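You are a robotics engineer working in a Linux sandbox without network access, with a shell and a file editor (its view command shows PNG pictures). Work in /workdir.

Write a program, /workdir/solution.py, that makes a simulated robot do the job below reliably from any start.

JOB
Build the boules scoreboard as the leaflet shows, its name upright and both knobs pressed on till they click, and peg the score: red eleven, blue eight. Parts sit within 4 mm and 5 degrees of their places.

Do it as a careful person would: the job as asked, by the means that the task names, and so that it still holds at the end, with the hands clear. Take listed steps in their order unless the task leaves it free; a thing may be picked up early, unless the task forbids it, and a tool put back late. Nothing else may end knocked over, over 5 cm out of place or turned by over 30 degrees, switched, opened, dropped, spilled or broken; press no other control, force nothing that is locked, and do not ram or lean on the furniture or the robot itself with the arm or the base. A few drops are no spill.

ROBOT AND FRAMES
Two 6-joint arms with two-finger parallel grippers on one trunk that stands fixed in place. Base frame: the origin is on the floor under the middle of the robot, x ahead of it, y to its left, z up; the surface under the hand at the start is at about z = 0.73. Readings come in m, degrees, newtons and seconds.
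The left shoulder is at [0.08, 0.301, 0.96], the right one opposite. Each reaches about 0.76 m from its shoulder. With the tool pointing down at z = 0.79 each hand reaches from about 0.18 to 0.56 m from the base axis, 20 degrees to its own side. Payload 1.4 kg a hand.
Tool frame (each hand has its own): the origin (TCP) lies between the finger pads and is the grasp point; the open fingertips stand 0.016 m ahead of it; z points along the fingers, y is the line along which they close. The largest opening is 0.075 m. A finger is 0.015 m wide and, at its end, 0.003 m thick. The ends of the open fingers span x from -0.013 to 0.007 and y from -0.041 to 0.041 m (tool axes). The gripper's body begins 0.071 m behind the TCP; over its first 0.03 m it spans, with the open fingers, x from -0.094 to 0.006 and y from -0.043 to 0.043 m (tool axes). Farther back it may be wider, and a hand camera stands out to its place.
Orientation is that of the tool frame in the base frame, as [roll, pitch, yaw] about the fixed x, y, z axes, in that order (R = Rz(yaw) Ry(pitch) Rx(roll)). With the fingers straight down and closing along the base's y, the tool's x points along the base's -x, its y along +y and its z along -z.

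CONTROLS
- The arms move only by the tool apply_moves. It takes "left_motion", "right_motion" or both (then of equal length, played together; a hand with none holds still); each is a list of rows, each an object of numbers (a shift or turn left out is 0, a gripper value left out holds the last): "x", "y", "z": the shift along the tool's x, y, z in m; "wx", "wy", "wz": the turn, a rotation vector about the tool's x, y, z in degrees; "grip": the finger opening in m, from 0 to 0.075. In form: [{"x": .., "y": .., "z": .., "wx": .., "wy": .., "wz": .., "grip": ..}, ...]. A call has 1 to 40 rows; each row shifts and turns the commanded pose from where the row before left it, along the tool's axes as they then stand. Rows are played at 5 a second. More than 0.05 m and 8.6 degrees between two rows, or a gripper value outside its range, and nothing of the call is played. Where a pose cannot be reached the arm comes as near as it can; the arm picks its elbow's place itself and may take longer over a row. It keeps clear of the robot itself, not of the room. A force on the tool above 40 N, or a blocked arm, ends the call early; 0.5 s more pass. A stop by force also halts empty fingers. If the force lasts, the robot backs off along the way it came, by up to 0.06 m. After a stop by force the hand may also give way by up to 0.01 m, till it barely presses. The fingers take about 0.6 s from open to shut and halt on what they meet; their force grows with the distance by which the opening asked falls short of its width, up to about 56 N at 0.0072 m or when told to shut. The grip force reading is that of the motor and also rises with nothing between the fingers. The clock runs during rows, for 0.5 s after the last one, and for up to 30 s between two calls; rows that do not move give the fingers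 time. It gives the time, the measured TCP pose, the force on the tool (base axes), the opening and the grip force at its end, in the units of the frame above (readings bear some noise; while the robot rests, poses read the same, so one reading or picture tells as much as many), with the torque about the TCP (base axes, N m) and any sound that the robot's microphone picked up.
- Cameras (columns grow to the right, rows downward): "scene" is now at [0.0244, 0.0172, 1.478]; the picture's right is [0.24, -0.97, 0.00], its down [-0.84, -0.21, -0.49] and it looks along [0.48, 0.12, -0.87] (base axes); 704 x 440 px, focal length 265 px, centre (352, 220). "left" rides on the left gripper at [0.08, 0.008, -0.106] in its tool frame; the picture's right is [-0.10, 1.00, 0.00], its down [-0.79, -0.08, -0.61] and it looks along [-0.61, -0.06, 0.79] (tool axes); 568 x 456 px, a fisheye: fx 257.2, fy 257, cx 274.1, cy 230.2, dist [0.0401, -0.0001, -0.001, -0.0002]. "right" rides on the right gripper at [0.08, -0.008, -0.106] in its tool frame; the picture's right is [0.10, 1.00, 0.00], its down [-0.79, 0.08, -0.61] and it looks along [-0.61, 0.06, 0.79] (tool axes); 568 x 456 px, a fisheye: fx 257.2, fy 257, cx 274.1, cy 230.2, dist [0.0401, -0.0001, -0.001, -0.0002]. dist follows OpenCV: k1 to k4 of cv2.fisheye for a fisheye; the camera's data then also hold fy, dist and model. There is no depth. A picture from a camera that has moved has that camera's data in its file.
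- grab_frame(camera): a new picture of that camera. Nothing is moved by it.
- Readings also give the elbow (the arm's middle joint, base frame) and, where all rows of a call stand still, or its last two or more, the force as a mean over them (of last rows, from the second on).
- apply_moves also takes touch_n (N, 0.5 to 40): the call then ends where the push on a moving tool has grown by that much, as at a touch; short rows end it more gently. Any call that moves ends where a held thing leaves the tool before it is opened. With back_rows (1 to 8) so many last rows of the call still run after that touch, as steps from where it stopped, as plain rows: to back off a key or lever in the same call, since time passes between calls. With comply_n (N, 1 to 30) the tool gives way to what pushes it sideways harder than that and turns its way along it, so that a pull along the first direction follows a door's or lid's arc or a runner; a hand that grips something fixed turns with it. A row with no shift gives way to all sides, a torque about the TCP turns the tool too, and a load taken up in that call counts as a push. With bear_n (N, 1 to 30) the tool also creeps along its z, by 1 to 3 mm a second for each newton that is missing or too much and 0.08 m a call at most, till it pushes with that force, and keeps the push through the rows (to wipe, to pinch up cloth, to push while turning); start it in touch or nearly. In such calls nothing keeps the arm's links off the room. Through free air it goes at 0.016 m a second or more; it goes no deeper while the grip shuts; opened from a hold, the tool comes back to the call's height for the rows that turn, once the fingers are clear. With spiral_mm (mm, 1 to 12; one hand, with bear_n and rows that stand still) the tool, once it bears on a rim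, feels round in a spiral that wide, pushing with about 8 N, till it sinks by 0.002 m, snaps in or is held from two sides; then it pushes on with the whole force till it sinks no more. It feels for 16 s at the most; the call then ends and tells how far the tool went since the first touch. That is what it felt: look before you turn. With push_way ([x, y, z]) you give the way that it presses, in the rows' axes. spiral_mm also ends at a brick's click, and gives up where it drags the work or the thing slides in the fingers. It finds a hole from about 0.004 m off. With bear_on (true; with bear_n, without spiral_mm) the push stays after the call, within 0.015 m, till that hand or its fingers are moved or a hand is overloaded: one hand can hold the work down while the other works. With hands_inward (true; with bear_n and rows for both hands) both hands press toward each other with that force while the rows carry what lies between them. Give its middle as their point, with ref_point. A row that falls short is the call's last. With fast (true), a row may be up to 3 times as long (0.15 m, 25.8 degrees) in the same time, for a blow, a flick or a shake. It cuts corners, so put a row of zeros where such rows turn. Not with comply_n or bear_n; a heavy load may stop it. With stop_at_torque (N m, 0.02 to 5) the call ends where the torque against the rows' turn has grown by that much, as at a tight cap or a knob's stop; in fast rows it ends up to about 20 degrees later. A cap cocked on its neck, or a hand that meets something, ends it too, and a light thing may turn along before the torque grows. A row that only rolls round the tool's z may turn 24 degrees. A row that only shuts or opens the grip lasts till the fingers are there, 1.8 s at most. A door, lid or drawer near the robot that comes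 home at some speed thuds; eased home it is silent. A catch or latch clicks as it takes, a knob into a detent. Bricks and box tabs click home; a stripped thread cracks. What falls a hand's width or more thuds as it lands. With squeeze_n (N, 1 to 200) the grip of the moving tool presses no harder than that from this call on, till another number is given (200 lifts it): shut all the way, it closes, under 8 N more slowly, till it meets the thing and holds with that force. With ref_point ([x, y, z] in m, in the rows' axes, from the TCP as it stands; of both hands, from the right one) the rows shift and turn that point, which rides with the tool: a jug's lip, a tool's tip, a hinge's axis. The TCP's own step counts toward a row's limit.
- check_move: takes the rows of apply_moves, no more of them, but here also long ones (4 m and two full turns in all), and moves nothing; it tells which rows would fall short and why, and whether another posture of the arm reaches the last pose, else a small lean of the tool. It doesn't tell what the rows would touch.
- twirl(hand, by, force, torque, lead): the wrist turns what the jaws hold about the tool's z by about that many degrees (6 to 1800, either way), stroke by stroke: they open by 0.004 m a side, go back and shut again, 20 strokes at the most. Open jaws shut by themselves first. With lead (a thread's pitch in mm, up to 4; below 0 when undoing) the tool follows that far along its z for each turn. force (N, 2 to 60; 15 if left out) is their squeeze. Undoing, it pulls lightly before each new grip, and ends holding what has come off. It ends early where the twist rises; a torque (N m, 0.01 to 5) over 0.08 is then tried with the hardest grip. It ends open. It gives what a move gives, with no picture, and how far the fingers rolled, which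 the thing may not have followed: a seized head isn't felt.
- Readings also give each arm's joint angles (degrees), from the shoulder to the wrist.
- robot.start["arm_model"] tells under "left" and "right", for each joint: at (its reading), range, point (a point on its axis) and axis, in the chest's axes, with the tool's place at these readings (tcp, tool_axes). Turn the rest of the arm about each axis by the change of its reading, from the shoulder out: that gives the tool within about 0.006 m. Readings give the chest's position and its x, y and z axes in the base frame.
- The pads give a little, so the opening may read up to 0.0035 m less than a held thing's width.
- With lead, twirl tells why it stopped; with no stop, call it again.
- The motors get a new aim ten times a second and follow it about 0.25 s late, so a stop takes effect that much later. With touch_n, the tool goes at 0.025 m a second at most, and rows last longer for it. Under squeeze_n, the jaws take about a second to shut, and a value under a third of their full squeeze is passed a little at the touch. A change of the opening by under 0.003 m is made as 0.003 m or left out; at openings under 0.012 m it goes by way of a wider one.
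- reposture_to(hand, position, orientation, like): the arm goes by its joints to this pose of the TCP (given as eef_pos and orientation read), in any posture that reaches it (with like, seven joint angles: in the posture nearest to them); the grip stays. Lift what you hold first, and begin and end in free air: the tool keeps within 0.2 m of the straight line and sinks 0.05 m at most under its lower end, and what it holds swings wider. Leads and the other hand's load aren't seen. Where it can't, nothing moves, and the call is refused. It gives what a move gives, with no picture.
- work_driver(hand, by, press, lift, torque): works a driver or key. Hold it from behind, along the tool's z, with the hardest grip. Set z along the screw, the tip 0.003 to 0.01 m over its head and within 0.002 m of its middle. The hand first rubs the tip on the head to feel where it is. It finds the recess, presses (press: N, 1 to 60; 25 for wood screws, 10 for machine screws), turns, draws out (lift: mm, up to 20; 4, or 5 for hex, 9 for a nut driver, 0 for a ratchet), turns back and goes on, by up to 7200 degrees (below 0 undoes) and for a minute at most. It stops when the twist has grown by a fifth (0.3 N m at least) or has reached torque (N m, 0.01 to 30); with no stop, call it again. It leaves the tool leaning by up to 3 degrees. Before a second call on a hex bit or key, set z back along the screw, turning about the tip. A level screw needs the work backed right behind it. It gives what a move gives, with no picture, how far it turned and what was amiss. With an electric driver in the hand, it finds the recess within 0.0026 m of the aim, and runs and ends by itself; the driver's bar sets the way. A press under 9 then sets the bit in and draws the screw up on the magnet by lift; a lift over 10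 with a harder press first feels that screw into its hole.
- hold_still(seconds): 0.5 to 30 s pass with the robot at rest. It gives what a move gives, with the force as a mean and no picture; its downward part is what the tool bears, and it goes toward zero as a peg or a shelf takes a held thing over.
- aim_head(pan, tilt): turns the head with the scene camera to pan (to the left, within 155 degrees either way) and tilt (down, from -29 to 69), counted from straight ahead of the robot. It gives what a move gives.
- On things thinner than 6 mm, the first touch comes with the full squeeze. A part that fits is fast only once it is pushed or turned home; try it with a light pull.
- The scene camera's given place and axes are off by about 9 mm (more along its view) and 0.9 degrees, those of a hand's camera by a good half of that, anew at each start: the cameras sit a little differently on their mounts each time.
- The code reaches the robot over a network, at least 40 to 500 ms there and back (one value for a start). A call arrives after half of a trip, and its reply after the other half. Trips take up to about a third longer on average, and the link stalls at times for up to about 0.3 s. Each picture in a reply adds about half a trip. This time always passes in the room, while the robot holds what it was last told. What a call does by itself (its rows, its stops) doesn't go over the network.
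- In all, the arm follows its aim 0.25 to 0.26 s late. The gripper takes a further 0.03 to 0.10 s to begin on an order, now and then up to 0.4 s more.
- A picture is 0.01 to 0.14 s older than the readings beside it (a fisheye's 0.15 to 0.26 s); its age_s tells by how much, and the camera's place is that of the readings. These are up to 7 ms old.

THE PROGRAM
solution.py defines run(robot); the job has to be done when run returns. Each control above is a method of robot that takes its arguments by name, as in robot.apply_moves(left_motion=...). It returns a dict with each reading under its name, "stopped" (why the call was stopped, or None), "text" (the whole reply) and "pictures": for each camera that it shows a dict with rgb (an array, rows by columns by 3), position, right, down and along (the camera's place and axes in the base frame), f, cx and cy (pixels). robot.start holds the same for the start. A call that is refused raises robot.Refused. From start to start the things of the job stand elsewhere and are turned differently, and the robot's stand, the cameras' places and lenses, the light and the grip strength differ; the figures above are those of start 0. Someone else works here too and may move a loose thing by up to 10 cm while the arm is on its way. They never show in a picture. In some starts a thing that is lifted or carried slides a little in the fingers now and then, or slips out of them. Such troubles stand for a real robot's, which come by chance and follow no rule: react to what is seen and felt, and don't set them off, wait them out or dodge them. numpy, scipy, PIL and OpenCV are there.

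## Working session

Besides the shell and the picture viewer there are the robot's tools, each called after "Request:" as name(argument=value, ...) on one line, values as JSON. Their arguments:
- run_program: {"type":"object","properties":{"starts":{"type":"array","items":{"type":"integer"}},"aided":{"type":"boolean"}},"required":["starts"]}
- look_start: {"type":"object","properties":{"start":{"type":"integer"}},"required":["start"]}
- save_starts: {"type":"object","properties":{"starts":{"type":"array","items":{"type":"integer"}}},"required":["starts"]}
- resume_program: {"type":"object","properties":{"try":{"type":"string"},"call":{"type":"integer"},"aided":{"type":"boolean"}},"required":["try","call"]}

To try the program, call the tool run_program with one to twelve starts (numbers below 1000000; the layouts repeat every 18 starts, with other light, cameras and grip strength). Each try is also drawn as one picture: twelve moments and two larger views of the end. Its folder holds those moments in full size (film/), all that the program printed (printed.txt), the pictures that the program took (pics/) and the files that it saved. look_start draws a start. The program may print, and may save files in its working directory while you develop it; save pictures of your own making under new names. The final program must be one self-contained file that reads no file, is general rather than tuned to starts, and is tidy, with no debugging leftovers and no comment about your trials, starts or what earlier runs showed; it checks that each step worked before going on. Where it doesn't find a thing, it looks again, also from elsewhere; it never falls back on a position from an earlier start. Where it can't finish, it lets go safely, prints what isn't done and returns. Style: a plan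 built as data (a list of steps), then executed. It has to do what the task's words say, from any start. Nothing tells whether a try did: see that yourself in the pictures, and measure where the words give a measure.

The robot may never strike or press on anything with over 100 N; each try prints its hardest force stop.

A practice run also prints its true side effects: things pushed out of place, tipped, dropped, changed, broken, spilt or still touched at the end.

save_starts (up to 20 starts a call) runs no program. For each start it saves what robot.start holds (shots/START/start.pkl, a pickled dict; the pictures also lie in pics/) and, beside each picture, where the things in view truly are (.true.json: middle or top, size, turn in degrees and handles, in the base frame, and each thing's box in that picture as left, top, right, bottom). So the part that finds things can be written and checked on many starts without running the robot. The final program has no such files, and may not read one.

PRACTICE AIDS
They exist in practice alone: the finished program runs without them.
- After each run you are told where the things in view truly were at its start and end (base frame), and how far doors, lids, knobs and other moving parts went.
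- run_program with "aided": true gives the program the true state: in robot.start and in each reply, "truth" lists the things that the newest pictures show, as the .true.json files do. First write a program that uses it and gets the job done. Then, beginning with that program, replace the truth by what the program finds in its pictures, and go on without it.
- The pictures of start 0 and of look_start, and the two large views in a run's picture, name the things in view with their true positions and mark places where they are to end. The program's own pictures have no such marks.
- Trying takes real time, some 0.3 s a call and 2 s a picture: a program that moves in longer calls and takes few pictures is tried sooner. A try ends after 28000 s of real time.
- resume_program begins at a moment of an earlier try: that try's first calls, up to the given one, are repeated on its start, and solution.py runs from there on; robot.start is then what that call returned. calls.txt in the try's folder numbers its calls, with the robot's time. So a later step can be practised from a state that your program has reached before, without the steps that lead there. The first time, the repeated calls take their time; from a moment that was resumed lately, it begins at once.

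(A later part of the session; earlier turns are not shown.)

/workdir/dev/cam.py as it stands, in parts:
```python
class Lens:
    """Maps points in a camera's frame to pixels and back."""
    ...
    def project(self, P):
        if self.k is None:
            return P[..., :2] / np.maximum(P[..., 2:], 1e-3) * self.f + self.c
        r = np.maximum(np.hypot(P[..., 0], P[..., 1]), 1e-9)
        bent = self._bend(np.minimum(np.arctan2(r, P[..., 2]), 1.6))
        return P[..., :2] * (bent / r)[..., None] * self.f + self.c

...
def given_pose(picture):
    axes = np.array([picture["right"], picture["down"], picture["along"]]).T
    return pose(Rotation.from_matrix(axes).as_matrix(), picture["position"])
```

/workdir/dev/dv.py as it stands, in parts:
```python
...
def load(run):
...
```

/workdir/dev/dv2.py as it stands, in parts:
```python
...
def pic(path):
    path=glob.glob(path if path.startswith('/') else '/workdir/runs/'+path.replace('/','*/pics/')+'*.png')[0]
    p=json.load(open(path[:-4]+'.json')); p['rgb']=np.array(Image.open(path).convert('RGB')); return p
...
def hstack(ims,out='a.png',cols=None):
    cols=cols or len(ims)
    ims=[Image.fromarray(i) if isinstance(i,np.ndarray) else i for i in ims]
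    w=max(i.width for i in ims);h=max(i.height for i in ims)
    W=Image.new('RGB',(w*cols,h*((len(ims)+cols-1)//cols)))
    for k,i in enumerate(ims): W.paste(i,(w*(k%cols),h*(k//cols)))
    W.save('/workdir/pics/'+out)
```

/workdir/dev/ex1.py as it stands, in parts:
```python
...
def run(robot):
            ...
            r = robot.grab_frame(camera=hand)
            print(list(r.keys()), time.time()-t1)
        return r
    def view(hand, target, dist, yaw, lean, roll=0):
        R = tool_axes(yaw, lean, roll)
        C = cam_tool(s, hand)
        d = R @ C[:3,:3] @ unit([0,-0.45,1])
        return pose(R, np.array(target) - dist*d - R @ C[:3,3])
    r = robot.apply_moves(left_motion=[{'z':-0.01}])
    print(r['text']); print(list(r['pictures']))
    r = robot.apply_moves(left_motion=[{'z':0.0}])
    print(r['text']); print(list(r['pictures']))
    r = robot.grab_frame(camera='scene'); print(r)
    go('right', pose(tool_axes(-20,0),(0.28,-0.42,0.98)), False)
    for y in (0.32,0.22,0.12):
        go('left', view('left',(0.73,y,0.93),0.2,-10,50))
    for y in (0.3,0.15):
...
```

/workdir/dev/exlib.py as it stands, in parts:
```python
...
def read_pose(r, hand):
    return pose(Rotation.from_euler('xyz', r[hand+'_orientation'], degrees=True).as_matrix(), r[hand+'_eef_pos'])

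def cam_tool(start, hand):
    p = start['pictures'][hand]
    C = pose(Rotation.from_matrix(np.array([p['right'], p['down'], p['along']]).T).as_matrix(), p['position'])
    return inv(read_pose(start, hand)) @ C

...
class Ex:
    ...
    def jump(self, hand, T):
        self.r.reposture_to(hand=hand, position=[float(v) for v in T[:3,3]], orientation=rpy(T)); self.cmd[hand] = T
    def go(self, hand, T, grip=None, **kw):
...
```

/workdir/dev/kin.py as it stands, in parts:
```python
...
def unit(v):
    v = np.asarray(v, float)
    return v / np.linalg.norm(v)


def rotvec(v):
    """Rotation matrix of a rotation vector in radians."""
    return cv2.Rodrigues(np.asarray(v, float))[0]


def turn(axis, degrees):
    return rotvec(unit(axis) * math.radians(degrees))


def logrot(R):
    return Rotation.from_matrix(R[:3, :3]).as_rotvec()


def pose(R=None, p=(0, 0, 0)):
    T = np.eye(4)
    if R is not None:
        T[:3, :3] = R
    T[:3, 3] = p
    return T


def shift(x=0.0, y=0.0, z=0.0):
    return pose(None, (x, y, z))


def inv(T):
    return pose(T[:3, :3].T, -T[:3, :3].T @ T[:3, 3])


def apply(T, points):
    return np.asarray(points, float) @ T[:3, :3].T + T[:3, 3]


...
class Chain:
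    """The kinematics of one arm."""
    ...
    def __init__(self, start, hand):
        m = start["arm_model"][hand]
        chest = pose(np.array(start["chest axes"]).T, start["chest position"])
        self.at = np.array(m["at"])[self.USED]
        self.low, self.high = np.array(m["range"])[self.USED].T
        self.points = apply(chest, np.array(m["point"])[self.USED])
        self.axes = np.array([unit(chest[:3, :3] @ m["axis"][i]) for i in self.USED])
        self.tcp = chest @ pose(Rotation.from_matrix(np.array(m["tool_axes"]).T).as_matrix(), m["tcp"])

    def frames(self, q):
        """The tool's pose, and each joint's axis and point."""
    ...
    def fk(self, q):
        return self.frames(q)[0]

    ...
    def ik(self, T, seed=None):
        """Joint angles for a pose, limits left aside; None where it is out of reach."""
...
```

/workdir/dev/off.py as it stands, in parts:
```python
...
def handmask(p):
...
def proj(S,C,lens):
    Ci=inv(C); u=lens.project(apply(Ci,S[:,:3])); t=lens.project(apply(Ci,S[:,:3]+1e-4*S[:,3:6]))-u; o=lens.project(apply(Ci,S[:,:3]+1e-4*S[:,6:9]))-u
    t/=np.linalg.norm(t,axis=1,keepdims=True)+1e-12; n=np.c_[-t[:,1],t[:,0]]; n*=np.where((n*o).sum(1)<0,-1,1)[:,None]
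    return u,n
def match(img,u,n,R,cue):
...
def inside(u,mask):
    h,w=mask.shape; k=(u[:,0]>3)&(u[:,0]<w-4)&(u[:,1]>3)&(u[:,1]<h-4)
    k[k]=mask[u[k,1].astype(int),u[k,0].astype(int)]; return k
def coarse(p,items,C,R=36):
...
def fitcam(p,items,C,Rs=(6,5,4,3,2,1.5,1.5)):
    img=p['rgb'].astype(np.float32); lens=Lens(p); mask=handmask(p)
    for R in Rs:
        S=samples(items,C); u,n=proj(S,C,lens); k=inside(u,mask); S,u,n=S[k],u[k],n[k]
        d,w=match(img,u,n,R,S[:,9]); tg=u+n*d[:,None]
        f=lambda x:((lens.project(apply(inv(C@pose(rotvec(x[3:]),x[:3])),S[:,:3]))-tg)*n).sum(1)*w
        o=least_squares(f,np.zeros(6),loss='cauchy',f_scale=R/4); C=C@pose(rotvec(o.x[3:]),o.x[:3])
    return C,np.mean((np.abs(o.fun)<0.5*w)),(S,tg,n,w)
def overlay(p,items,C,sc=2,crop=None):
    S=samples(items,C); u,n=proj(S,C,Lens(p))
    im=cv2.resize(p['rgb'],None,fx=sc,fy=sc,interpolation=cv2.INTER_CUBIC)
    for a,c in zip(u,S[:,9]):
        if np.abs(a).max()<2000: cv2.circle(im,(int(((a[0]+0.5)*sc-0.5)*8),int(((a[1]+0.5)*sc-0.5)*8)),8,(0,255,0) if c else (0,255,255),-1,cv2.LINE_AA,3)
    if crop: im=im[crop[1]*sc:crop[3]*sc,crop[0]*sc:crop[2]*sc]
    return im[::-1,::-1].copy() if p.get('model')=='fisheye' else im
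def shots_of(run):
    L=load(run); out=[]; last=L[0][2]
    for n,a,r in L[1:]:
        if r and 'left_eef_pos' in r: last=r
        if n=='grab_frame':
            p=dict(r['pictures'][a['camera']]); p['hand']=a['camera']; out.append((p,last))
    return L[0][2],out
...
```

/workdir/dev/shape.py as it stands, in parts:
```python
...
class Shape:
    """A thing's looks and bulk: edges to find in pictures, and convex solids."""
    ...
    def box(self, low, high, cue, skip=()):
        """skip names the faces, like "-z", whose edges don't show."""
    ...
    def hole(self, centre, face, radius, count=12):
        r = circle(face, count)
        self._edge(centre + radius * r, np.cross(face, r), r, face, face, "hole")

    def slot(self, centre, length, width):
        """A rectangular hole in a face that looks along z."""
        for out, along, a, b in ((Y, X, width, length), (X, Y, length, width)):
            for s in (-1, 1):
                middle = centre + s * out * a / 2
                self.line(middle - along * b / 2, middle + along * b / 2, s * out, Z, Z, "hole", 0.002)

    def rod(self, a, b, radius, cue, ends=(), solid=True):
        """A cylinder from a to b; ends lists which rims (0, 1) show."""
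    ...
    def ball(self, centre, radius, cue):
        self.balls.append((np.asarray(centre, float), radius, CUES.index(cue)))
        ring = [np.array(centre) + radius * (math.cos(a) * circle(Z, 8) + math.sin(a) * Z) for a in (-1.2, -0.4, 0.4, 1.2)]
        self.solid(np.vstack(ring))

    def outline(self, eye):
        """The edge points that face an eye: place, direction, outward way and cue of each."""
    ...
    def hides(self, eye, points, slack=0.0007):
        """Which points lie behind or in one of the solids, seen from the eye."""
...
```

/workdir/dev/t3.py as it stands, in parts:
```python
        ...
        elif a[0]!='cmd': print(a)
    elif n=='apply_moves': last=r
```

View /workdir/pics/a.png

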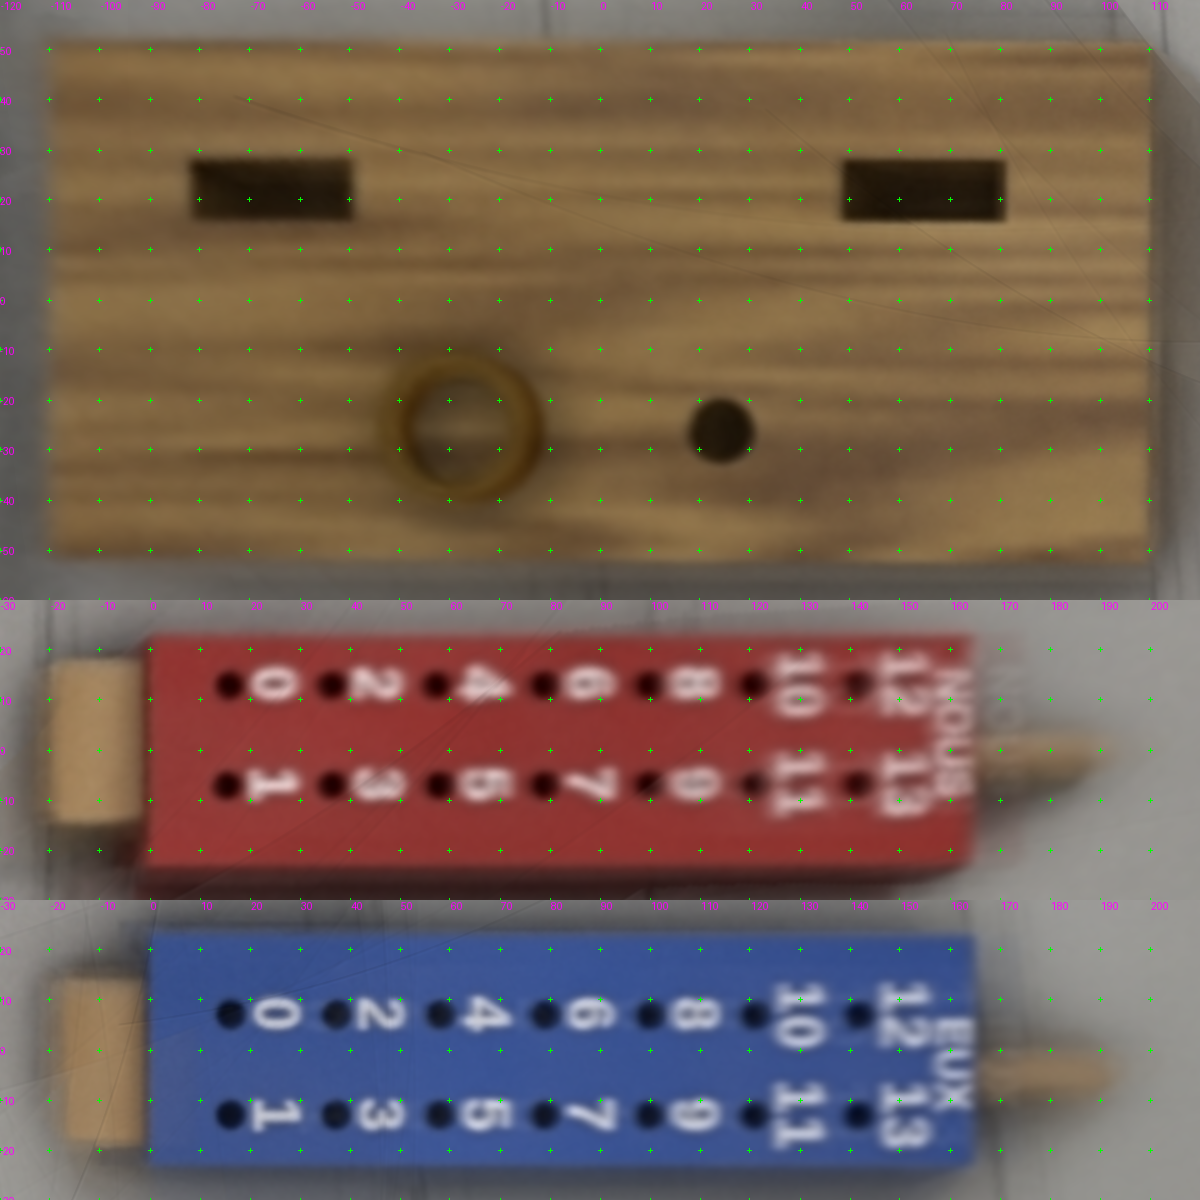

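```bash
cd /workdir/dev; cat > ba.py <<'EOF'
from off import *
D0=dict(fh=25,fx=110,fy=52,mx=65,my=22,ml=33,mw=12.8,cx=24,cy=-26,cr=6.5,rx=-26,ry=-26,rr=14,
 ph=165,po=20,pi=26,pt=9,h0=16,hp=21,hx=10,hr=2.8,tl=20,tw=16,tt=6,dr=4,dl=30,
 bl=95,bw=12,bh=24,bx=65,br=4.5,
 kr=14,kz=20,ksr=11,ksh=10, gr=7,gh=18,gpr=2.5,gpl=16,
 hl=110,hw=25,hh=20,sx=-55,sw=43.5,st=3,sz=166,chx=32,jx=86,jz=37,jr=15,chr=6,chz=66)
def models(D):
    d={k:v/1000 for k,v in D.items()}; g=type('G',(),d); M={}
    f=Shape(); f.box((-g.fx,-g.fy,0),(g.fx,g.fy,g.fh),'wood')
    for s in (-1,1): f.slot(np.array([s*g.mx,g.my,g.fh]),g.ml,g.mw)
    f.hole(np.array([g.cx,g.cy,g.fh]),Z,g.cr,20); f.rod((g.rx,g.ry,g.fh),(g.rx,g.ry,.031),g.rr,'wood',ends=(1,)); M['foot']=f
    for name,s in (('red',1),('blue',-1)):
        p=Shape(); a,b=sorted((-s*g.po,s*g.pi)); p.box((a,-g.pt,0),(b,g.pt,g.ph),name)
        for k in range(14): p.hole(np.array([g.hx*(k%2*2-1),-g.pt,g.h0+g.hp*(k//2)]),-Y,g.hr,8)
        p.box((-g.tw,-g.tt,-g.tl),(g.tw,g.tt,0),'wood',skip=('+z',)); p.rod((0,0,g.ph),(0,0,g.ph+g.dl),g.dr,'wood'); M[name]=p
    b=Shape(); b.box((-g.bl,-g.bw,0),(g.bl,g.bw,g.bh),'wood')
    for s in (-1,1): b.hole(np.array([s*g.bx,0,g.bh]),Z,g.br,16)
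    M['bar']=b
    k=Shape(); k.ball((0,0,g.kz),g.kr,'steel'); k.rod((0,0,0),(0,0,g.ksh),g.ksr,'steel',ends=(0,)); M['knob']=k
    p=Shape(); p.rod((0,0,-g.gh),(0,0,0),g.gr,'yellow',ends=(0,1)); p.rod((0,0,0),(0,0,g.gpl),g.gpr,'wood',ends=(1,)); M['peg']=p
    h=Shape(); h.box((-g.hl,-g.hw,0),(g.hl,g.hw,g.hh),'brown'); h.ball((g.jx,0,g.jz),g.jr,'orange'); h.rod((g.chx,0,g.hh),(g.chx,0,g.chz),g.chr,'white',ends=(1,))
    h.box((g.sx-g.sw,-g.st,g.hh),(g.sx+g.sw,g.st,g.sz),'dark',skip=('-z',)); M['holder']=h
    return M
def lying(x,y,yaw,z,c,cx=0): return pose(turn(Z,yaw)@turn(X,-90),(x,y,z))@shift(x=-cx,z=-c)
def place(t):
    n=t['name']; x,y,z=t['centre']; yaw=t['yaw']
    if n=='red score post': return 'red',lying(x,y,yaw,z,.0885,.003)
    if n=='blue score post': return 'blue',lying(x,y,yaw,z,.0885,-.003)
    if n=='score peg': return 'peg',lying(x,y,yaw,z,-.001)
    k={'scoreboard foot':'foot','name bar':'bar','ball knob':'knob','slate holder':'holder'}.get(n)
    if k: return k,pose(turn(Z,yaw),(x,y,.73))
def bundle(ps,Cs,objs,D,iters=5,fixed=('fx','fy','pt','bw','hl')):
    keys=list(D); nC=len(ps); nO=len(objs); N=6*nC+3*nO+len(keys)
    for it in range(iters):
        R=[3,2,1.5,1.5,1.5,1.5,1.5,1.5][it]
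        M=models(D); Mp=[models({**D,k:D[k]+1e-4}) for k in keys]
        H=np.zeros((N,N)); b=np.zeros(N); tot=[]
        for i,(p,C) in enumerate(zip(ps,Cs)):
            lens=Lens(p); img=p['rgb'].astype(np.float32); mask=handmask(p)
            for j,(k,T) in enumerate(objs):
                e=apply(inv(T),C[:3,3]); o=M[k].outline(e); P=apply(T,o[:,:3]); keep=np.ones(len(P),bool)
                for j2,(k2,T2) in enumerate(objs): keep&=~M[k2].hides(apply(inv(T2),C[:3,3]),apply(inv(T2),P),0.0007 if j==j2 else -0.001)
                S=np.column_stack([P,o[:,3:6]@T[:3,:3].T,o[:,6:9]@T[:3,:3].T,o[:,9]]); u,n=proj(S,C,lens); keep&=inside(u,mask)&(apply(inv(C),P)[:,2]>0)
                if keep.sum()<5: continue
                P,u,n=P[keep],u[keep],n[keep]; d,w=match(img,u,n,R,o[keep,9])
                g=np.stack([((lens.project(apply(inv(C),P+1e-6*a))-u)*n).sum(1)/1e-6 for a in np.eye(3)],1)
                J=np.zeros((len(P),N)); J[:,6*i:6*i+3]=-g; J[:,6*i+3:6*i+6]=-np.cross(P-C[:3,3],g)
                J[:,6*nC+3*j:6*nC+3*j+2]=g[:,:2]; J[:,6*nC+3*j+2]=np.cross(P-T[:3,3],g)[:,2]
                for m,Mk in enumerate(Mp):
                    o2=Mk[k].outline(e)
                    if len(o2)==len(o): J[:,6*nC+3*nO+m]=(((o2[keep,:3]-o[keep,:3])@T[:3,:3].T)*g).sum(1)/1e-4
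                W=w**2/(1+(d/(R/4))**2)/0.3**2; H+=J.T@(J*W[:,None]); b+=J.T@(W*d); tot.append(d[w>0.5])
        pr=np.r_[np.tile([1/.02**2]*3+[1/.1**2]*3,nC),np.tile([1/.001**2]*2+[1/.02**2],nO),[1e6 if k in fixed else 1 for k in keys]]
        Hi=np.linalg.inv(H+np.diag(pr)); x=Hi@b
        Cs=[pose(rotvec(x[6*i+3:6*i+6])@C[:3,:3],C[:3,3]+x[6*i:6*i+3]) for i,C in enumerate(Cs)]
        objs=[(k,pose(rotvec(Z*x[6*nC+3*j+2])@T[:3,:3],T[:3,3]+np.r_[x[6*nC+3*j:6*nC+3*j+2],0])) for j,(k,T) in enumerate(objs)]
        D={k:D[k]+x[6*nC+3*nO+m] for m,k in enumerate(keys)}
        print(it,np.median(np.abs(np.concatenate(tot))))
    print({k:round(float(v),2) for k,v in D.items()})
    return Cs,objs,D
EOF
cat > t7.py <<'EOF'
from ba import *
s,sh=shots_of('004')
th=json.load(open('../shots/1/pics/000_scene.true.json'))['things']
objs=[place(t) for t in th if place(t)]
if 'holder' not in dict(objs): objs.append(('holder',pose(turn(Z,-71),(.506,-.05,.73))))
ps=[p for p,_ in sh[:52]]; Cs=pickle.load(open('C004.pkl','rb'))
M=models(D0)
for f in ('020_left','024_left','028_left','031_left','036_right','043_right'):
    p=pic('003/'+f); p['hand']=f[4:]; it=[(M[k],T) for k,T in objs]; C=fitcam(p,it,coarse(p,it,given_pose(p)))[0]; ps.append(p); Cs.append(C)
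Cs,objs,D=bundle(ps,Cs,objs,D0,7)
pickle.dump((Cs,objs,D),open('ba004.pkl','wb'))
M=models(D); it=[(M[k],T) for k,T in objs]
hstack([overlay(ps[k],it,Cs[k],2,(0,0,568,300)) for k in (-4,-3,-2,-1)],cols=2)
EOF
time python3 t7.py
```

```text
0 0.43771592527627945
1 0.27281254529953003
2 0.20542198419570923
3 0.1776667833328247
4 0.15918120741844177
5 0.1508593112230301
6 0.1481042355298996
{'fh': 25.59, 'fx': 110.01, 'fy': 51.99, 'mx': 65.08, 'my': 22.22, 'ml': 33.0, 'mw': 12.38, 'cx': 24.88, 'cy': -26.05, 'cr': 6.41, 'rx': -25.08, 'ry': -26.2, 'rr': 15.03, 'ph': 165.63, 'po': 20.17, 'pi': 26.22, 'pt': 9.0, 'h0': 16.16, 'hp': 21.12, 'hx': 10.07, 'hr': 2.71, 'tl': 18.18, 'tw': 16.2, 'tt': 5.89, 'dr': 3.89, 'dl': 30.04, 'bl': 95.08, 'bw': 12.0, 'bh': 24.02, 'bx': 65.15, 'br': 4.36, 'kr': 14.79, 'kz': 18.82, 'ksr': 12.46, 'ksh': 9.98, 'gr': 6.47, 'gh': 17.89, 'gpr': 1.83, 'gpl': 15.24, 'hl': 110.0, 'hw': 25.0, 'hh': 21.4, 'sx': -54.94, 'sw': 43.25, 'st': 2.72, 'sz': 166.11, 'chx': 32.04, 'jx': 85.47, 'jz': 36.67, 'jr': 14.39, 'chr': 6.17, 'chz': 65.34}
real	0m49.583s
user	1m30.533s
sys	0m0.218s
```

View /workdir/pics/a.png

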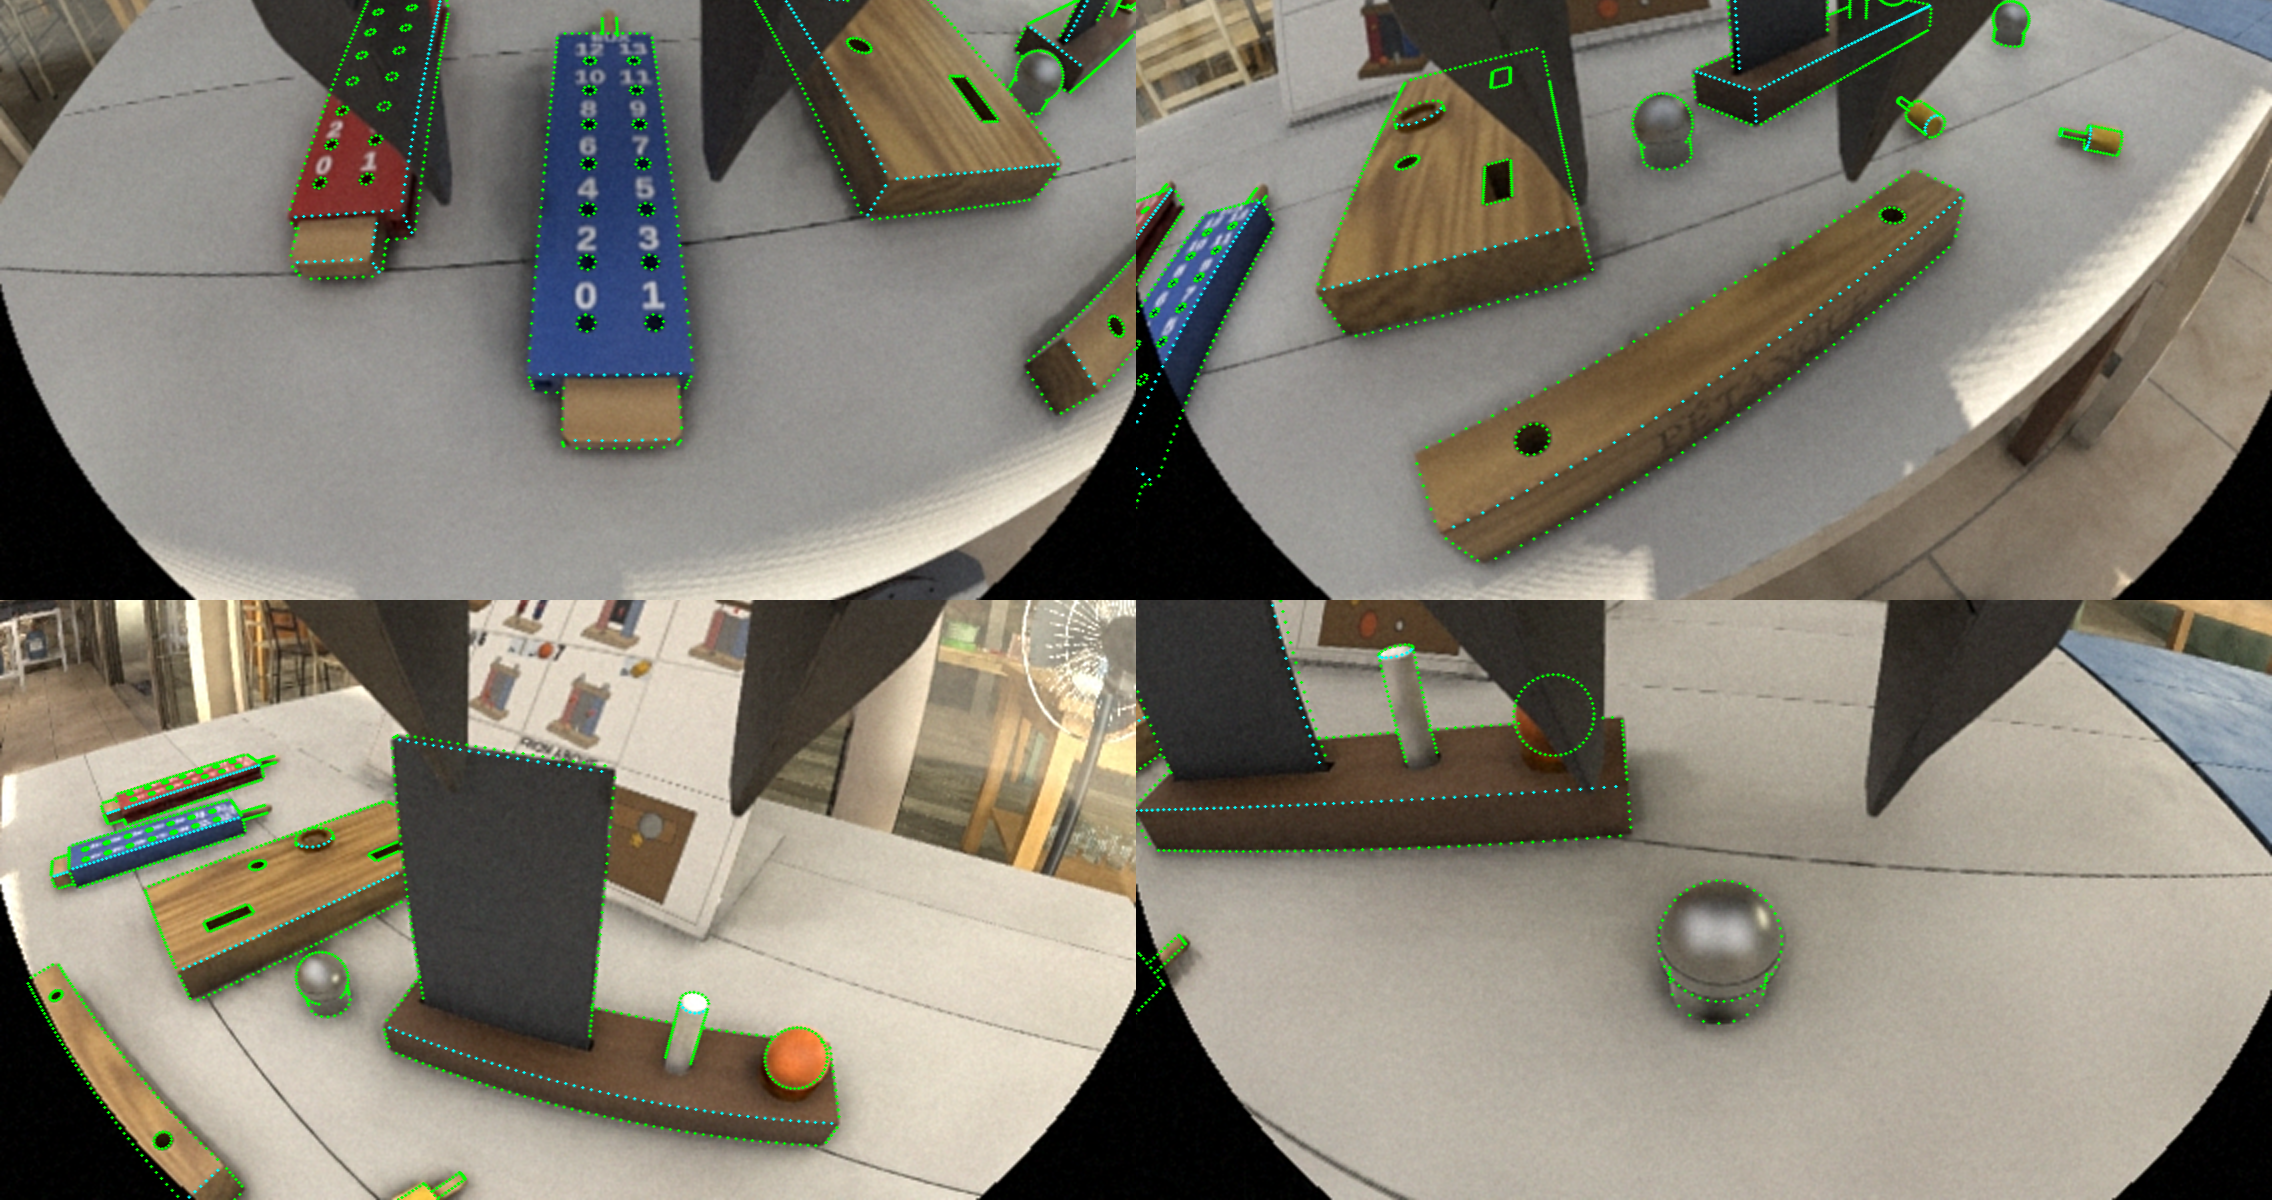

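```bash
cd /workdir/dev; cat > t8.py <<'EOF'
from ba import *
np.set_printoptions(precision=2)
s,sh=shots_of('004'); Cs,objs,D=pickle.load(open('ba004.pkl','rb'))
c=Chain(s,'left'); CT=cam_tool(s,'left'); print(CT[:3,3]*1000, np.degrees(logrot(CT)))
Q=[];Tr=[]
for (p,r),C in zip(sh[:52],Cs):
    T=given_pose(p)@inv(CT); q=c.ik(T,np.array(r['left_joint angles'])[c.USED]); Q.append(q); Tr.append(C)
Q=np.array(Q)
print('steps: true tool vs read, world mm / deg')
for i in range(26):
    T=c.fk(Q[i]); A=Tr[i]@inv(CT); print(i,Q[i]-Q[0],(A[:3,3]-T[:3,3])*1000,np.degrees(logrot(A[:3,:3]@T[:3,:3].T)))
def grav(q):
    T,a,p=c.frames(q)
    ms=[(1.0,(p[1]+p[2])/2,2),(0.8,(p[2]+p[3])/2,3),(0.45,(p[3]+p[4])/2,4),(0.4,p[5],5),(0.7,apply(T,[-0.035,0,-0.10]),6)]
    t=np.zeros(6)
    for m,x,n in ms:
        for j in range(n): t[j]+=a[j]@np.cross(x-p[j],-9.81*m*Z)
    return t
G=np.array([grav(q) for q in Q]); print(G[26:].min(0),G[26:].max(0))
def res(x,use):
    out=[]
    for i in range(52):
        dq=x[:6]+use[0]*x[6:12]*G[i]+use[1]*x[21:27]*np.sign(G[i]*(np.abs(G[i])>0.01))+use[2]*x[27:33]*(Q[i]-Q.mean(0))/60
        A=pose(rotvec(np.radians(np.r_[x[18:20],0]*use[3])))@c.fk(Q[i]+dq)@CT@pose(rotvec(np.radians(x[15:18])),x[12:15]/1000)
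        A[:3,3]+=x[33:36]/1000
        d=inv(A@inv(CT))@Tr[i]@inv(CT); out.append(np.r_[d[:3,3]*1000,np.degrees(logrot(d))*3]*(1 if i>=26 else 0.3))
    return np.r_[np.ravel(out),x[:12]/3*.5,x[12:15]/5*.5,x[15:18]/.5*.5,x[18:33]/2*.5,x[33:]*.5]
for use in ((0,0,0,0),(1,0,0,0),(1,1,0,0),(1,1,1,0)):
    o=least_squares(res,np.zeros(36),args=(use,)); r=o.fun[:312].reshape(-1,6)[26:]
    print(use,'rms',np.sqrt((r**2).mean(0))/[1,1,1,3,3,3]); print(' off',o.x[:6],'flex',o.x[6:12],'mount',o.x[12:18],'\n play',o.x[21:27],'scale',o.x[27:33],o.x[33:])
EOF
time python3 t8.py
```

```text
[  79.      7.73 -107.42] [-28.47 -31.27  91.68]
steps: true tool vs read, world mm / deg
0 [0. 0. 0. 0. 0. 0.] [-3.11 -1.8   0.12] [ 1.02  1.68 -1.13]
1 [-0.51  0.03 -0.01 -0.01  0.01 -0.27] [-3.12 -1.54  0.21] [ 1.    1.67 -1.08]
2 [-1.03  0.14 -0.12  0.04 -0.06 -0.73] [-3.34 -1.58  0.15] [ 0.97  1.7  -1.09]
3 [-1.63  0.1  -0.05  0.04 -0.18 -1.35] [-3.08 -1.9   0.07] [ 0.99  1.71 -1.09]
4 [-1.39  0.14 -0.06  0.01 -0.14 -1.28] [-3.11 -0.22  0.21] [ 0.97  1.72 -0.94]
5 [-1.01  0.15 -0.05  0.   -0.15 -0.89] [-3.    0.56  0.22] [ 0.98  1.71 -0.84]
6 [-0.48  0.18 -0.06 -0.01 -0.11 -0.36] [-2.97  0.71  0.34] [ 0.97  1.7  -0.83]
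7 [ 0.16  0.19 -0.04 -0.03 -0.09  0.24] [-2.96  0.74  0.34] [ 0.98  1.67 -0.87]
8 [ 0.73  0.18 -0.08  0.01 -0.04  0.76] [-2.88  0.65  0.08] [ 0.98  1.67 -0.85]
9 [ 1.21  0.25 -0.17  0.02  0.05  1.28] [-3.15  0.82  0.12] [ 1.01  1.67 -0.85]
10 [ 1.83  0.34 -0.11 -0.06  0.18  1.86] [-2.93  0.77  0.45] [ 1.04  1.65 -0.86]
11 [ 1.68  0.41 -0.34  0.31  0.21  1.81] [-3.07 -0.38  0.17] [ 1.02  1.67 -0.97]
12 [ 1.31  0.4  -0.32  0.29  0.19  1.5 ] [-3.05 -1.69  0.17] [ 1.03  1.66 -1.13]
13 [ 0.69  0.47 -0.48  0.38  0.17  0.95] [-3.35 -1.48 -0.02] [ 1.04  1.66 -1.11]
14 [-1.31  1.22 -0.57  0.84 -3.86 -1.16] [-3.07 -1.5  -0.  ] [ 0.99  1.68 -1.1 ]
15 [-0.17  1.21 -0.61  0.58 -0.37 -0.12] [-3.11  0.48 -0.11] [ 0.94  1.71 -0.85]
16 [ 1.46  1.09 -0.13 -0.04  3.99  1.4 ] [-3.08  0.59 -0.28] [ 0.99  1.75 -0.87]
17 [ 0.41  1.09 -0.33  0.48  0.29  0.57] [-3.25 -1.51 -0.08] [ 1.06  1.72 -1.1 ]
18 [ 0.45  3.64 -5.62  6.36  0.44  0.59] [-2.95 -1.22  1.1 ] [ 0.92  1.66 -1.12]
19 [ 0.3   1.57 -0.86  1.11  0.22  0.54] [-3.32 -1.71 -0.18] [ 1.01  1.73 -1.12]
20 [ 0.21 -1.9   4.98 -5.49 -0.14  0.55] [-3.28 -1.61 -1.1 ] [ 1.06  1.83 -1.08]
21 [ 0.19  0.02  0.45 -0.44 -0.04  0.52] [-3.25 -1.58  0.19] [ 0.97  1.67 -1.08]
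22 [ 0.47  0.21 -0.07  0.5   0.04 -3.09] [-3.14  0.56  0.12] [ 0.95  1.73 -0.83]
23 [ 0.19  0.23 -0.06  0.41 -0.01  0.08] [-3.23 -1.42  0.18] [ 1.03  1.7  -1.15]
24 [-0.15  0.57 -0.66  0.46 -0.07  3.59] [-3.08 -1.65 -0.12] [ 1.05  1.67 -1.17]
25 [ 0.14  0.61 -0.58  0.47  0.19  0.95] [-3.15  0.36  0.22] [ 0.94  1.72 -0.84]
[ 0.    2.3   4.37 -0.06 -0.33 -0.03] [ 0.   10.08  5.19  1.1   0.33  0.04]
(0, 0, 0, 0) rms [0.86 1.31 0.7  0.21 0.09 0.13]
 off [ 0.24 -0.11  0.35  1.7   0.67 -0.87] flex [ 0. -0.  0. -0.  0. -0.] mount [-1.41 -0.65 -3.77 -0.25 -0.01  0.06] 
 play [ 0. -0. -0.  0. -0. -0.] scale [ 0. -0. -0. -0.  0.  0.] [ 9.17 -1.5  -0.75]
(1, 0, 0, 0) rms [0.82 1.29 0.66 0.19 0.13 0.13]
 off [ 0.25  0.34  0.01  1.69  0.66 -0.86] flex [ 0.   -0.02 -0.05  0.4  -1.01 -0.25] mount [-1.38 -0.96 -3.51 -0.13 -0.02  0.05] 
 play [ 0. -0.  0. -0.  0.  0.] scale [ 0.  0. -0. -0.  0. -0.] [ 7.17 -1.44 -0.84]
(1, 1, 0, 0) rms [0.81 1.26 0.64 0.19 0.13 0.13]
 off [ 0.25  0.26  0.04  1.64  0.66 -0.86] flex [-0.   -0.03 -0.06  0.36 -1.56  0.91] mount [-1.39 -0.97 -3.5  -0.12 -0.02  0.05] 
 play [ 0.    0.12  0.02  0.07  0.11 -0.04] scale [ 0.  0. -0.  0. -0.  0.] [ 7.09 -1.43 -0.81]
(1, 1, 1, 0) rms [0.76 1.17 0.59 0.19 0.1  0.13]
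 off [ 0.26  0.93 -1.5   1.98  0.67 -0.84] flex [ 0.   -0.07  0.21  0.15 -0.63 -0.73] mount [-1.26 -1.83 -3.07 -0.11 -0.02  0.05] 
 play [ 0.    0.41 -0.67  0.06  0.12 -0.12] scale [-0.51  0.93  0.94  0.58  0.35 -0.13] [ 4.33 -1.41 -0.01]
real	0m11.166s
user	0m13.495s
sys	0m0.137s
```

```bash
cd /workdir/dev; cat > t9.py <<'EOF'
exec(open('t8.py').read().split("print('steps")[0])
L=load('004'); B=[]; play=np.zeros(6); prev=None; cmd=None; q=None
for n,a,r in L[1:]:
    if n=='reposture_to' and a['hand']=='left': cmd=pose(Rotation.from_euler('xyz',a['orientation'],degrees=True).as_matrix(),a['position']); q=c.ik(cmd); play[:]=0.15
    if n=='apply_moves' and 'left_motion' in a:
        for row in a['left_motion']:
            cmd=cmd@pose(rotvec(np.radians([row['wx'],row['wy'],row['wz']])),[row['x'],row['y'],row['z']]); q2=c.ik(cmd,q); play=np.clip(play+q2-q,-.45,.45); q=q2
    if n=='grab_frame' and a['camera']=='left': B.append(np.clip(play/0.15,-1,1))
B=np.array(B)
src=open('t8.py').read(); exec(src[src.index('def grav'):src.index('def res')])
def res(x,use):
    out=[]
    for i in range(52):
        dq=x[:6]+use[0]*x[6:12]*G[i]+use[1]*x[21:27]*B[i]+use[2]*x[27:33]*(Q[i]-Q.mean(0))/60
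        T,a,p=c.frames(Q[i]+dq)
        A=pose(rotvec(np.radians(np.r_[x[18:20],0]*use[3])))@T@CT@pose(rotvec(np.radians(x[15:18])),x[12:15]/1000)
        A[:3,3]+=x[33:36]/1000+use[4]*(x[36]*unit(p[2]-p[1])+x[37]*unit(p[3]-p[2])+x[38]*a[1]+x[39]*np.cross(a[1],a[4])+x[40]*np.cross(a[1],Z)+x[41]*a[4])/1000
        d=inv(A@inv(CT))@Tr[i]@inv(CT); out.append(np.r_[d[:3,3]*1000,np.degrees(logrot(d))*3]*(1 if i>=26 else 0.3))
    return np.r_[np.ravel(out),x[:12]/3*.3,x[12:15]/5*.3,x[15:18]/.5*.3,x[18:33]/2*.3,x[33:]*.05]
for use in ((0,1,0,0,0),(1,1,0,0,0),(1,1,0,0,1),(1,1,0,1,1),(1,1,1,1,1)):
    o=least_squares(res,np.zeros(42),args=(use,)); r=o.fun[:312].reshape(-1,6)[26:]
    print(use,'rms',np.sqrt((r**2).mean(0))/[1,1,1,3,3,3]); print(' off',o.x[:6],'flex',o.x[6:12],'mount',o.x[12:18],o.x[18:20],'\n play',o.x[21:27],'scale',o.x[27:33],o.x[33:])
    if use==(1,1,0,0,1): print(np.c_[r/[1,1,1,3,3,3],B[26:],G[26:,3:]])
EOF
time python3 t9.py
```

```text
[  79.      7.73 -107.42] [-28.47 -31.27  91.68]
[ 0.    2.3   4.37 -0.06 -0.33 -0.03] [ 0.   10.08  5.19  1.1   0.33  0.04]
(0, 1, 0, 0, 0) rms [0.87 1.01 0.63 0.19 0.08 0.07]
 off [ 0.21 -0.09  0.19  1.82  0.7  -0.86] flex [ 0.  0. -0.  0.  0.  0.] mount [-1.46  0.29 -4.85 -0.23 -0.04  0.04] [-0. -0.] 
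 play [-0.15 -0.04  0.01 -0.01  0.02 -0.08] scale [-0.  0.  0.  0.  0. -0.] [ 9.19 -1.56 -2.55  0.    0.    0.    0.    0.    0.  ]
(1, 1, 0, 0, 0) rms [0.82 0.98 0.62 0.17 0.08 0.08]
 off [ 0.22 -0.39 -0.58  2.03  0.71 -0.85] flex [ 0.    0.03  0.1   0.29 -0.68 -2.42] mount [-1.41  0.7  -5.18 -0.19 -0.05  0.03] [0. 0.] 
 play [-0.16 -0.05  0.   -0.04 -0.03 -0.1 ] scale [ 0.  0.  0. -0. -0.  0.] [ 8.82 -1.51 -4.54  0.    0.    0.    0.    0.    0.  ]
(1, 1, 0, 0, 1) rms [0.82 0.93 0.53 0.17 0.07 0.08]
 off [ 0.34  0.15 -1.2   2.17  0.69 -0.75] flex [ 0.   -0.    0.15  0.11 -0.63 -2.27] mount [-1.35  0.16 -4.82 -0.18 -0.02  0.05] [ 0. -0.] 
 play [-0.15 -0.03  0.01 -0.05 -0.02 -0.09] scale [-0.  0. -0.  0.  0.  0.] [ 8.6  -2.25 -4.7   2.03  1.45  1.46  0.44 -3.36  0.03]Traceback (most recent call last):
  File "/workdir/dev/t9.py", line 23, in <module>
    if use==(1,1,0,0,1): print(np.c_[r/[1,1,1,3,3,3],B[26:],G[26:,3:]])
                               ~~~~~^^^^^^^^^^^^^^^^^^^^^^^^^^^^^^^^^^
    res = self.concatenate(tuple(objs), axis=axis)
ValueError: all the input array dimensions except for the concatenation axis must match exactly, but along dimension 0, the array at index 0 has size 26 and the array at index 1 has size 34

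real	0m16.781s
user	0m18.791s
sys	0m0.161s
```

```bash
cd /workdir/dev; sed -i 's/B\[26:\]/B[26:52]/; s/for use in ((0,1,0,0,0),(1,1,0,0,0),/for use in (/; s/(1,1,0,1,1),//' t9.py; sed -i 's/G\[26:,3:\]\])/G[26:,3:],Q[26:].round(0)])/' t9.py; python3 t9.py
```

```text
[  79.      7.73 -107.42] [-28.47 -31.27  91.68]
[ 0.    2.3   4.37 -0.06 -0.33 -0.03] [ 0.   10.08  5.19  1.1   0.33  0.04]
(1, 1, 0, 0, 1) rms [0.82 0.93 0.53 0.17 0.07 0.08]
 off [ 0.34  0.15 -1.2   2.17  0.69 -0.75] flex [ 0.   -0.    0.15  0.11 -0.63 -2.27] mount [-1.35  0.16 -4.82 -0.18 -0.02  0.05] [ 0. -0.] 
 play [-0.15 -0.03  0.01 -0.05 -0.02 -0.09] scale [-0.  0. -0.  0.  0.  0.] [ 8.6  -2.25 -4.7   2.03  1.45  1.46  0.44 -3.36  0.03]
[[  0.51  -0.14   0.36   0.05  -0.02  -0.06   1.    -1.     1.     1.     1.     1.     0.4   -0.17   0.01  14.    15.   105.    46.   109.    20.  ]
 [ -0.07   0.09  -0.34   0.13   0.04  -0.02  -1.     1.    -1.     1.    -1.    -1.     0.21   0.26  -0.02 -23.    21.    98.    54.    61.   -32.  ]
 [  0.11  -0.31  -0.05   0.08   0.07  -0.05   1.     1.    -1.     1.     1.     1.     0.22   0.01  -0.    -1.    27.    82.    64.    90.     9.  ]
 [  0.25  -0.57  -0.81  -0.07   0.13   0.05  -1.    -0.56   1.    -1.    -1.    -1.     0.54   0.14   0.01  -3.    18.   120.    24.    70.   -66.  ]
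 [  0.09   0.28   0.26   0.04   0.04  -0.01  -1.    -1.     1.    -1.     1.    -1.     1.1    0.07   0.04  -4.   -19.   165.    -8.    75.   -83.  ]
 [ -0.02  -0.34  -0.14   0.03  -0.08   0.03  -1.     1.    -1.     1.    -1.     1.     0.75  -0.03  -0.01   2.    -1.   128.    25.    96.    27.  ]
 [  0.24   0.01  -0.37  -0.1    0.03   0.03  -1.     1.    -1.     1.    -1.     1.     0.55  -0.01  -0.01  -3.    20.   113.    28.    95.    41.  ]
 [ -0.09  -0.02  -0.04   0.03  -0.08   0.13   1.    -1.     1.    -1.     1.     1.     0.7   -0.25  -0.01  18.     2.   137.    15.   123.    68.  ]
 [  0.14   0.02  -0.06  -0.05   0.05   0.04  -1.     1.    -1.     1.    -1.    -1.     0.55   0.1   -0.01  -8.    12.   113.    35.    78.    -8.  ]
 [ -0.1    0.09  -0.22   0.07  -0.01  -0.07   1.     1.    -1.     1.     1.     1.     0.1    0.01   0.    -2.    39.    75.    63.    91.    19.  ]
 [ -0.39  -0.02  -0.28   0.11   0.04   0.07   1.    -1.     1.    -1.     1.     1.     0.78  -0.11  -0.02   2.     9.   135.     8.   108.    66.  ]
 [  0.03   1.28  -0.28   0.01   0.04  -0.12  -0.57   1.    -1.     1.    -1.    -1.     0.16   0.06  -0.01  -5.    30.    78.    67.    83.    -9.  ]
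 [ -0.41  -0.3   -0.11   0.12  -0.22  -0.11  -1.    -1.     1.    -1.     1.     1.     0.14   0.05  -0.    -9.    27.    94.    56.    91.    81.  ]
 [ -0.37  -0.01   0.01  -0.04  -0.1    0.04   1.    -0.25   1.     0.65   1.    -1.    -0.06  -0.06  -0.     8.    46.    64.    73.    92.   -40.  ]
 [  0.06  -0.98   0.24   0.06   0.01   0.08  -1.    -1.     1.    -1.    -1.    -1.     0.04  -0.05   0.     7.    40.    79.    61.    91.   -41.  ]
 [  0.09  -0.54  -0.3    0.06  -0.04  -0.05  -1.    -1.     1.    -1.     1.     1.     0.36  -0.08  -0.     3.    21.   103.    44.   103.    56.  ]
 [  0.25   0.24   0.03  -0.06  -0.04   0.15   1.    -1.     1.    -1.     1.     1.     0.39  -0.33  -0.    25.    11.   123.    33.   130.    75.  ]
 [  0.5   -0.62  -0.27   0.03  -0.03   0.05  -1.     1.    -1.     1.    -1.    -1.     0.55  -0.04   0.01   6.     7.   115.    39.    90.   -40.  ]
 [  0.54  -0.18  -0.04   0.14  -0.     0.01   1.     1.     1.    -1.     1.     1.     0.64  -0.19   0.03  18.    10.   125.    21.   107.   -26.  ]
 [  1.47   0.85   0.37   0.04   0.09   0.08   1.     1.    -1.     1.     1.     1.     0.45  -0.32   0.03  21.    26.   113.    24.   126.    18.  ]
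 [  0.22  -1.2   -0.02   0.08   0.01  -0.08  -1.    -1.    -1.     1.    -1.    -1.     0.75   0.15   0.03  -9.    -4.   143.    15.    68.   -97.  ]
 [ -3.65   3.91   2.34  -0.75  -0.03  -0.24   1.     1.    -1.     1.     1.     1.     0.43  -0.07   0.01  10.    20.   111.    35.    92.   -52.  ]
 [  0.09  -0.47  -0.07  -0.13  -0.06  -0.02  -1.    -1.     1.    -1.     1.     1.     0.66   0.    -0.02  -7.    13.   131.    14.    95.    78.  ]
 [  0.24  -0.72  -0.18   0.04  -0.05  -0.    -1.     1.    -1.     1.    -1.    -1.     0.29   0.25   0.   -18.    15.   109.    48.    60.   -76.  ]
 [ -0.36  -0.58   0.15   0.14   0.06  -0.09  -1.     1.    -1.     1.    -1.     1.     0.17   0.33  -0.03 -30.    20.   104.    51.    54.   -21.  ]
 [ -0.46   0.2    0.04  -0.06  -0.07   0.04   1.    -1.     1.    -1.     1.    -1.     1.04   0.07   0.01  -5.    -3.   149.    -7.    78.   -22.  ]]
(1, 1, 1, 1, 1) rms [0.81 0.94 0.5  0.17 0.07 0.07]
 off [ 0.36  0.96 -0.97  1.75  0.61 -0.7 ] flex [-0.   -0.04  0.13  0.55  1.52 -2.71] mount [-1.3  -0.33 -4.5  -0.12 -0.02  0.04] [ 0.1  -0.44] 
 play [-0.15 -0.03  0.   -0.07 -0.01 -0.06] scale [ 0.02  0.58  0.32  0.54  0.89 -0.05] [15.64 -0.59 -3.94  0.85 -0.15  1.68  0.21 -0.59 -0.39]
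```

```bash
cd /workdir/dev; cat > t10.py <<'EOF'
from ba import *
np.set_printoptions(precision=1)
ims=[]
for i in range(18):
    s=pickle.load(open(f'../shots/{i}/start.pkl','rb'))
    if i<6: print(i,[(cam_tool(s,h)[:3,3]*1000,np.degrees(logrot(cam_tool(s,h))),s['pictures'][h]['f'],s['pictures'][h]['cx'],s['pictures'][h]['cy'],s['pictures'][h]['dist'][0]) for h in ('left','right')])
    if i<12: ims.append(s['pictures']['left' if i<8 else 'right']['rgb'][150:,70:500][::-1,::-1].copy())
hstack(ims,cols=4)
s,sh=shots_of('004')
p=sh[0][0]; im=(255*(np.mean([q[0]['rgb'] for q in sh[:52]],0)/255)**0.6).astype(np.uint8)
im=Image.fromarray(cv2.resize(im[170:440,90:480],None,fx=4,fy=4,interpolation=cv2.INTER_CUBIC)); d=ImageDraw.Draw(im)
CT=cam_tool(s,'left')
for P in [(x,y,z) for x in (-.013,.007) for y in (-.0375,.0375) for z in (.016,0,-.03,-.071)]:
    u=(Lens(p).project(apply(inv(CT),P))+0.5-(90,170))*4; d.ellipse([u[0]-2,u[1]-2,u[0]+2,u[1]+2],fill=(255,0,0) if P[0]>0 else (0,255,0))
for x in range(100,480,20): d.text(((x-90+.5)*4,0),'|%d'%x,fill=(255,0,255))
for y in range(180,440,20): d.text((0,(y-170+.5)*4-5),'-%d'%y,fill=(255,0,255))
im.save('../pics/b.png')
EOF
python3 t10.py
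```

```text
0 [(array([  79.7,    7.8, -107. ]), array([-28.5, -31.5,  91.7]), 257.2, 274.1, 230.2, np.float64(0.0401)), (array([  79.6,   -7.9, -105.8]), array([-30.6, -27.8,  81.1]), 257.2, 274.1, 230.2, np.float64(0.0401))]
1 [(array([  79. ,    7.7, -107.4]), array([-28.5, -31.3,  91.7]), 257.2, 274.1, 230.2, np.float64(0.0401)), (array([  79.6,   -7.6, -105.9]), array([-30.5, -27.7,  81.1]), 257.2, 274.1, 230.2, np.float64(0.0401))]
2 [(array([  79.1,    7.8, -107.1]), array([-28.5, -31.5,  91.8]), 257.2, 274.1, 230.2, np.float64(0.0401)), (array([  79.2,   -7.8, -106.1]), array([-30.7, -27.7,  81. ]), 257.2, 274.1, 230.2, np.float64(0.0401))]
3 [(array([  79.8,    8.1, -106.7]), array([-28.6, -31.4,  91.6]), 257.2, 274.1, 230.2, np.float64(0.0401)), (array([  79.6,   -7.5, -105.8]), array([-30.6, -27.7,  81. ]), 257.2, 274.1, 230.2, np.float64(0.0401))]
4 [(array([  79.6,    8.1, -107.1]), array([-28.5, -31.5,  91.8]), 257.2, 274.1, 230.2, np.float64(0.0401)), (array([  79.6,   -7.5, -105.8]), array([-30.6, -27.8,  81.1]), 257.2, 274.1, 230.2, np.float64(0.0401))]
5 [(array([  79.5,    7.5, -107. ]), array([-28.5, -31.3,  91.7]), 257.2, 274.1, 230.2, np.float64(0.0401)), (array([  79.2,   -7.6, -105.8]), array([-30.6, -27.7,  81.1]), 257.2, 274.1, 230.2, np.float64(0.0401))]
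```

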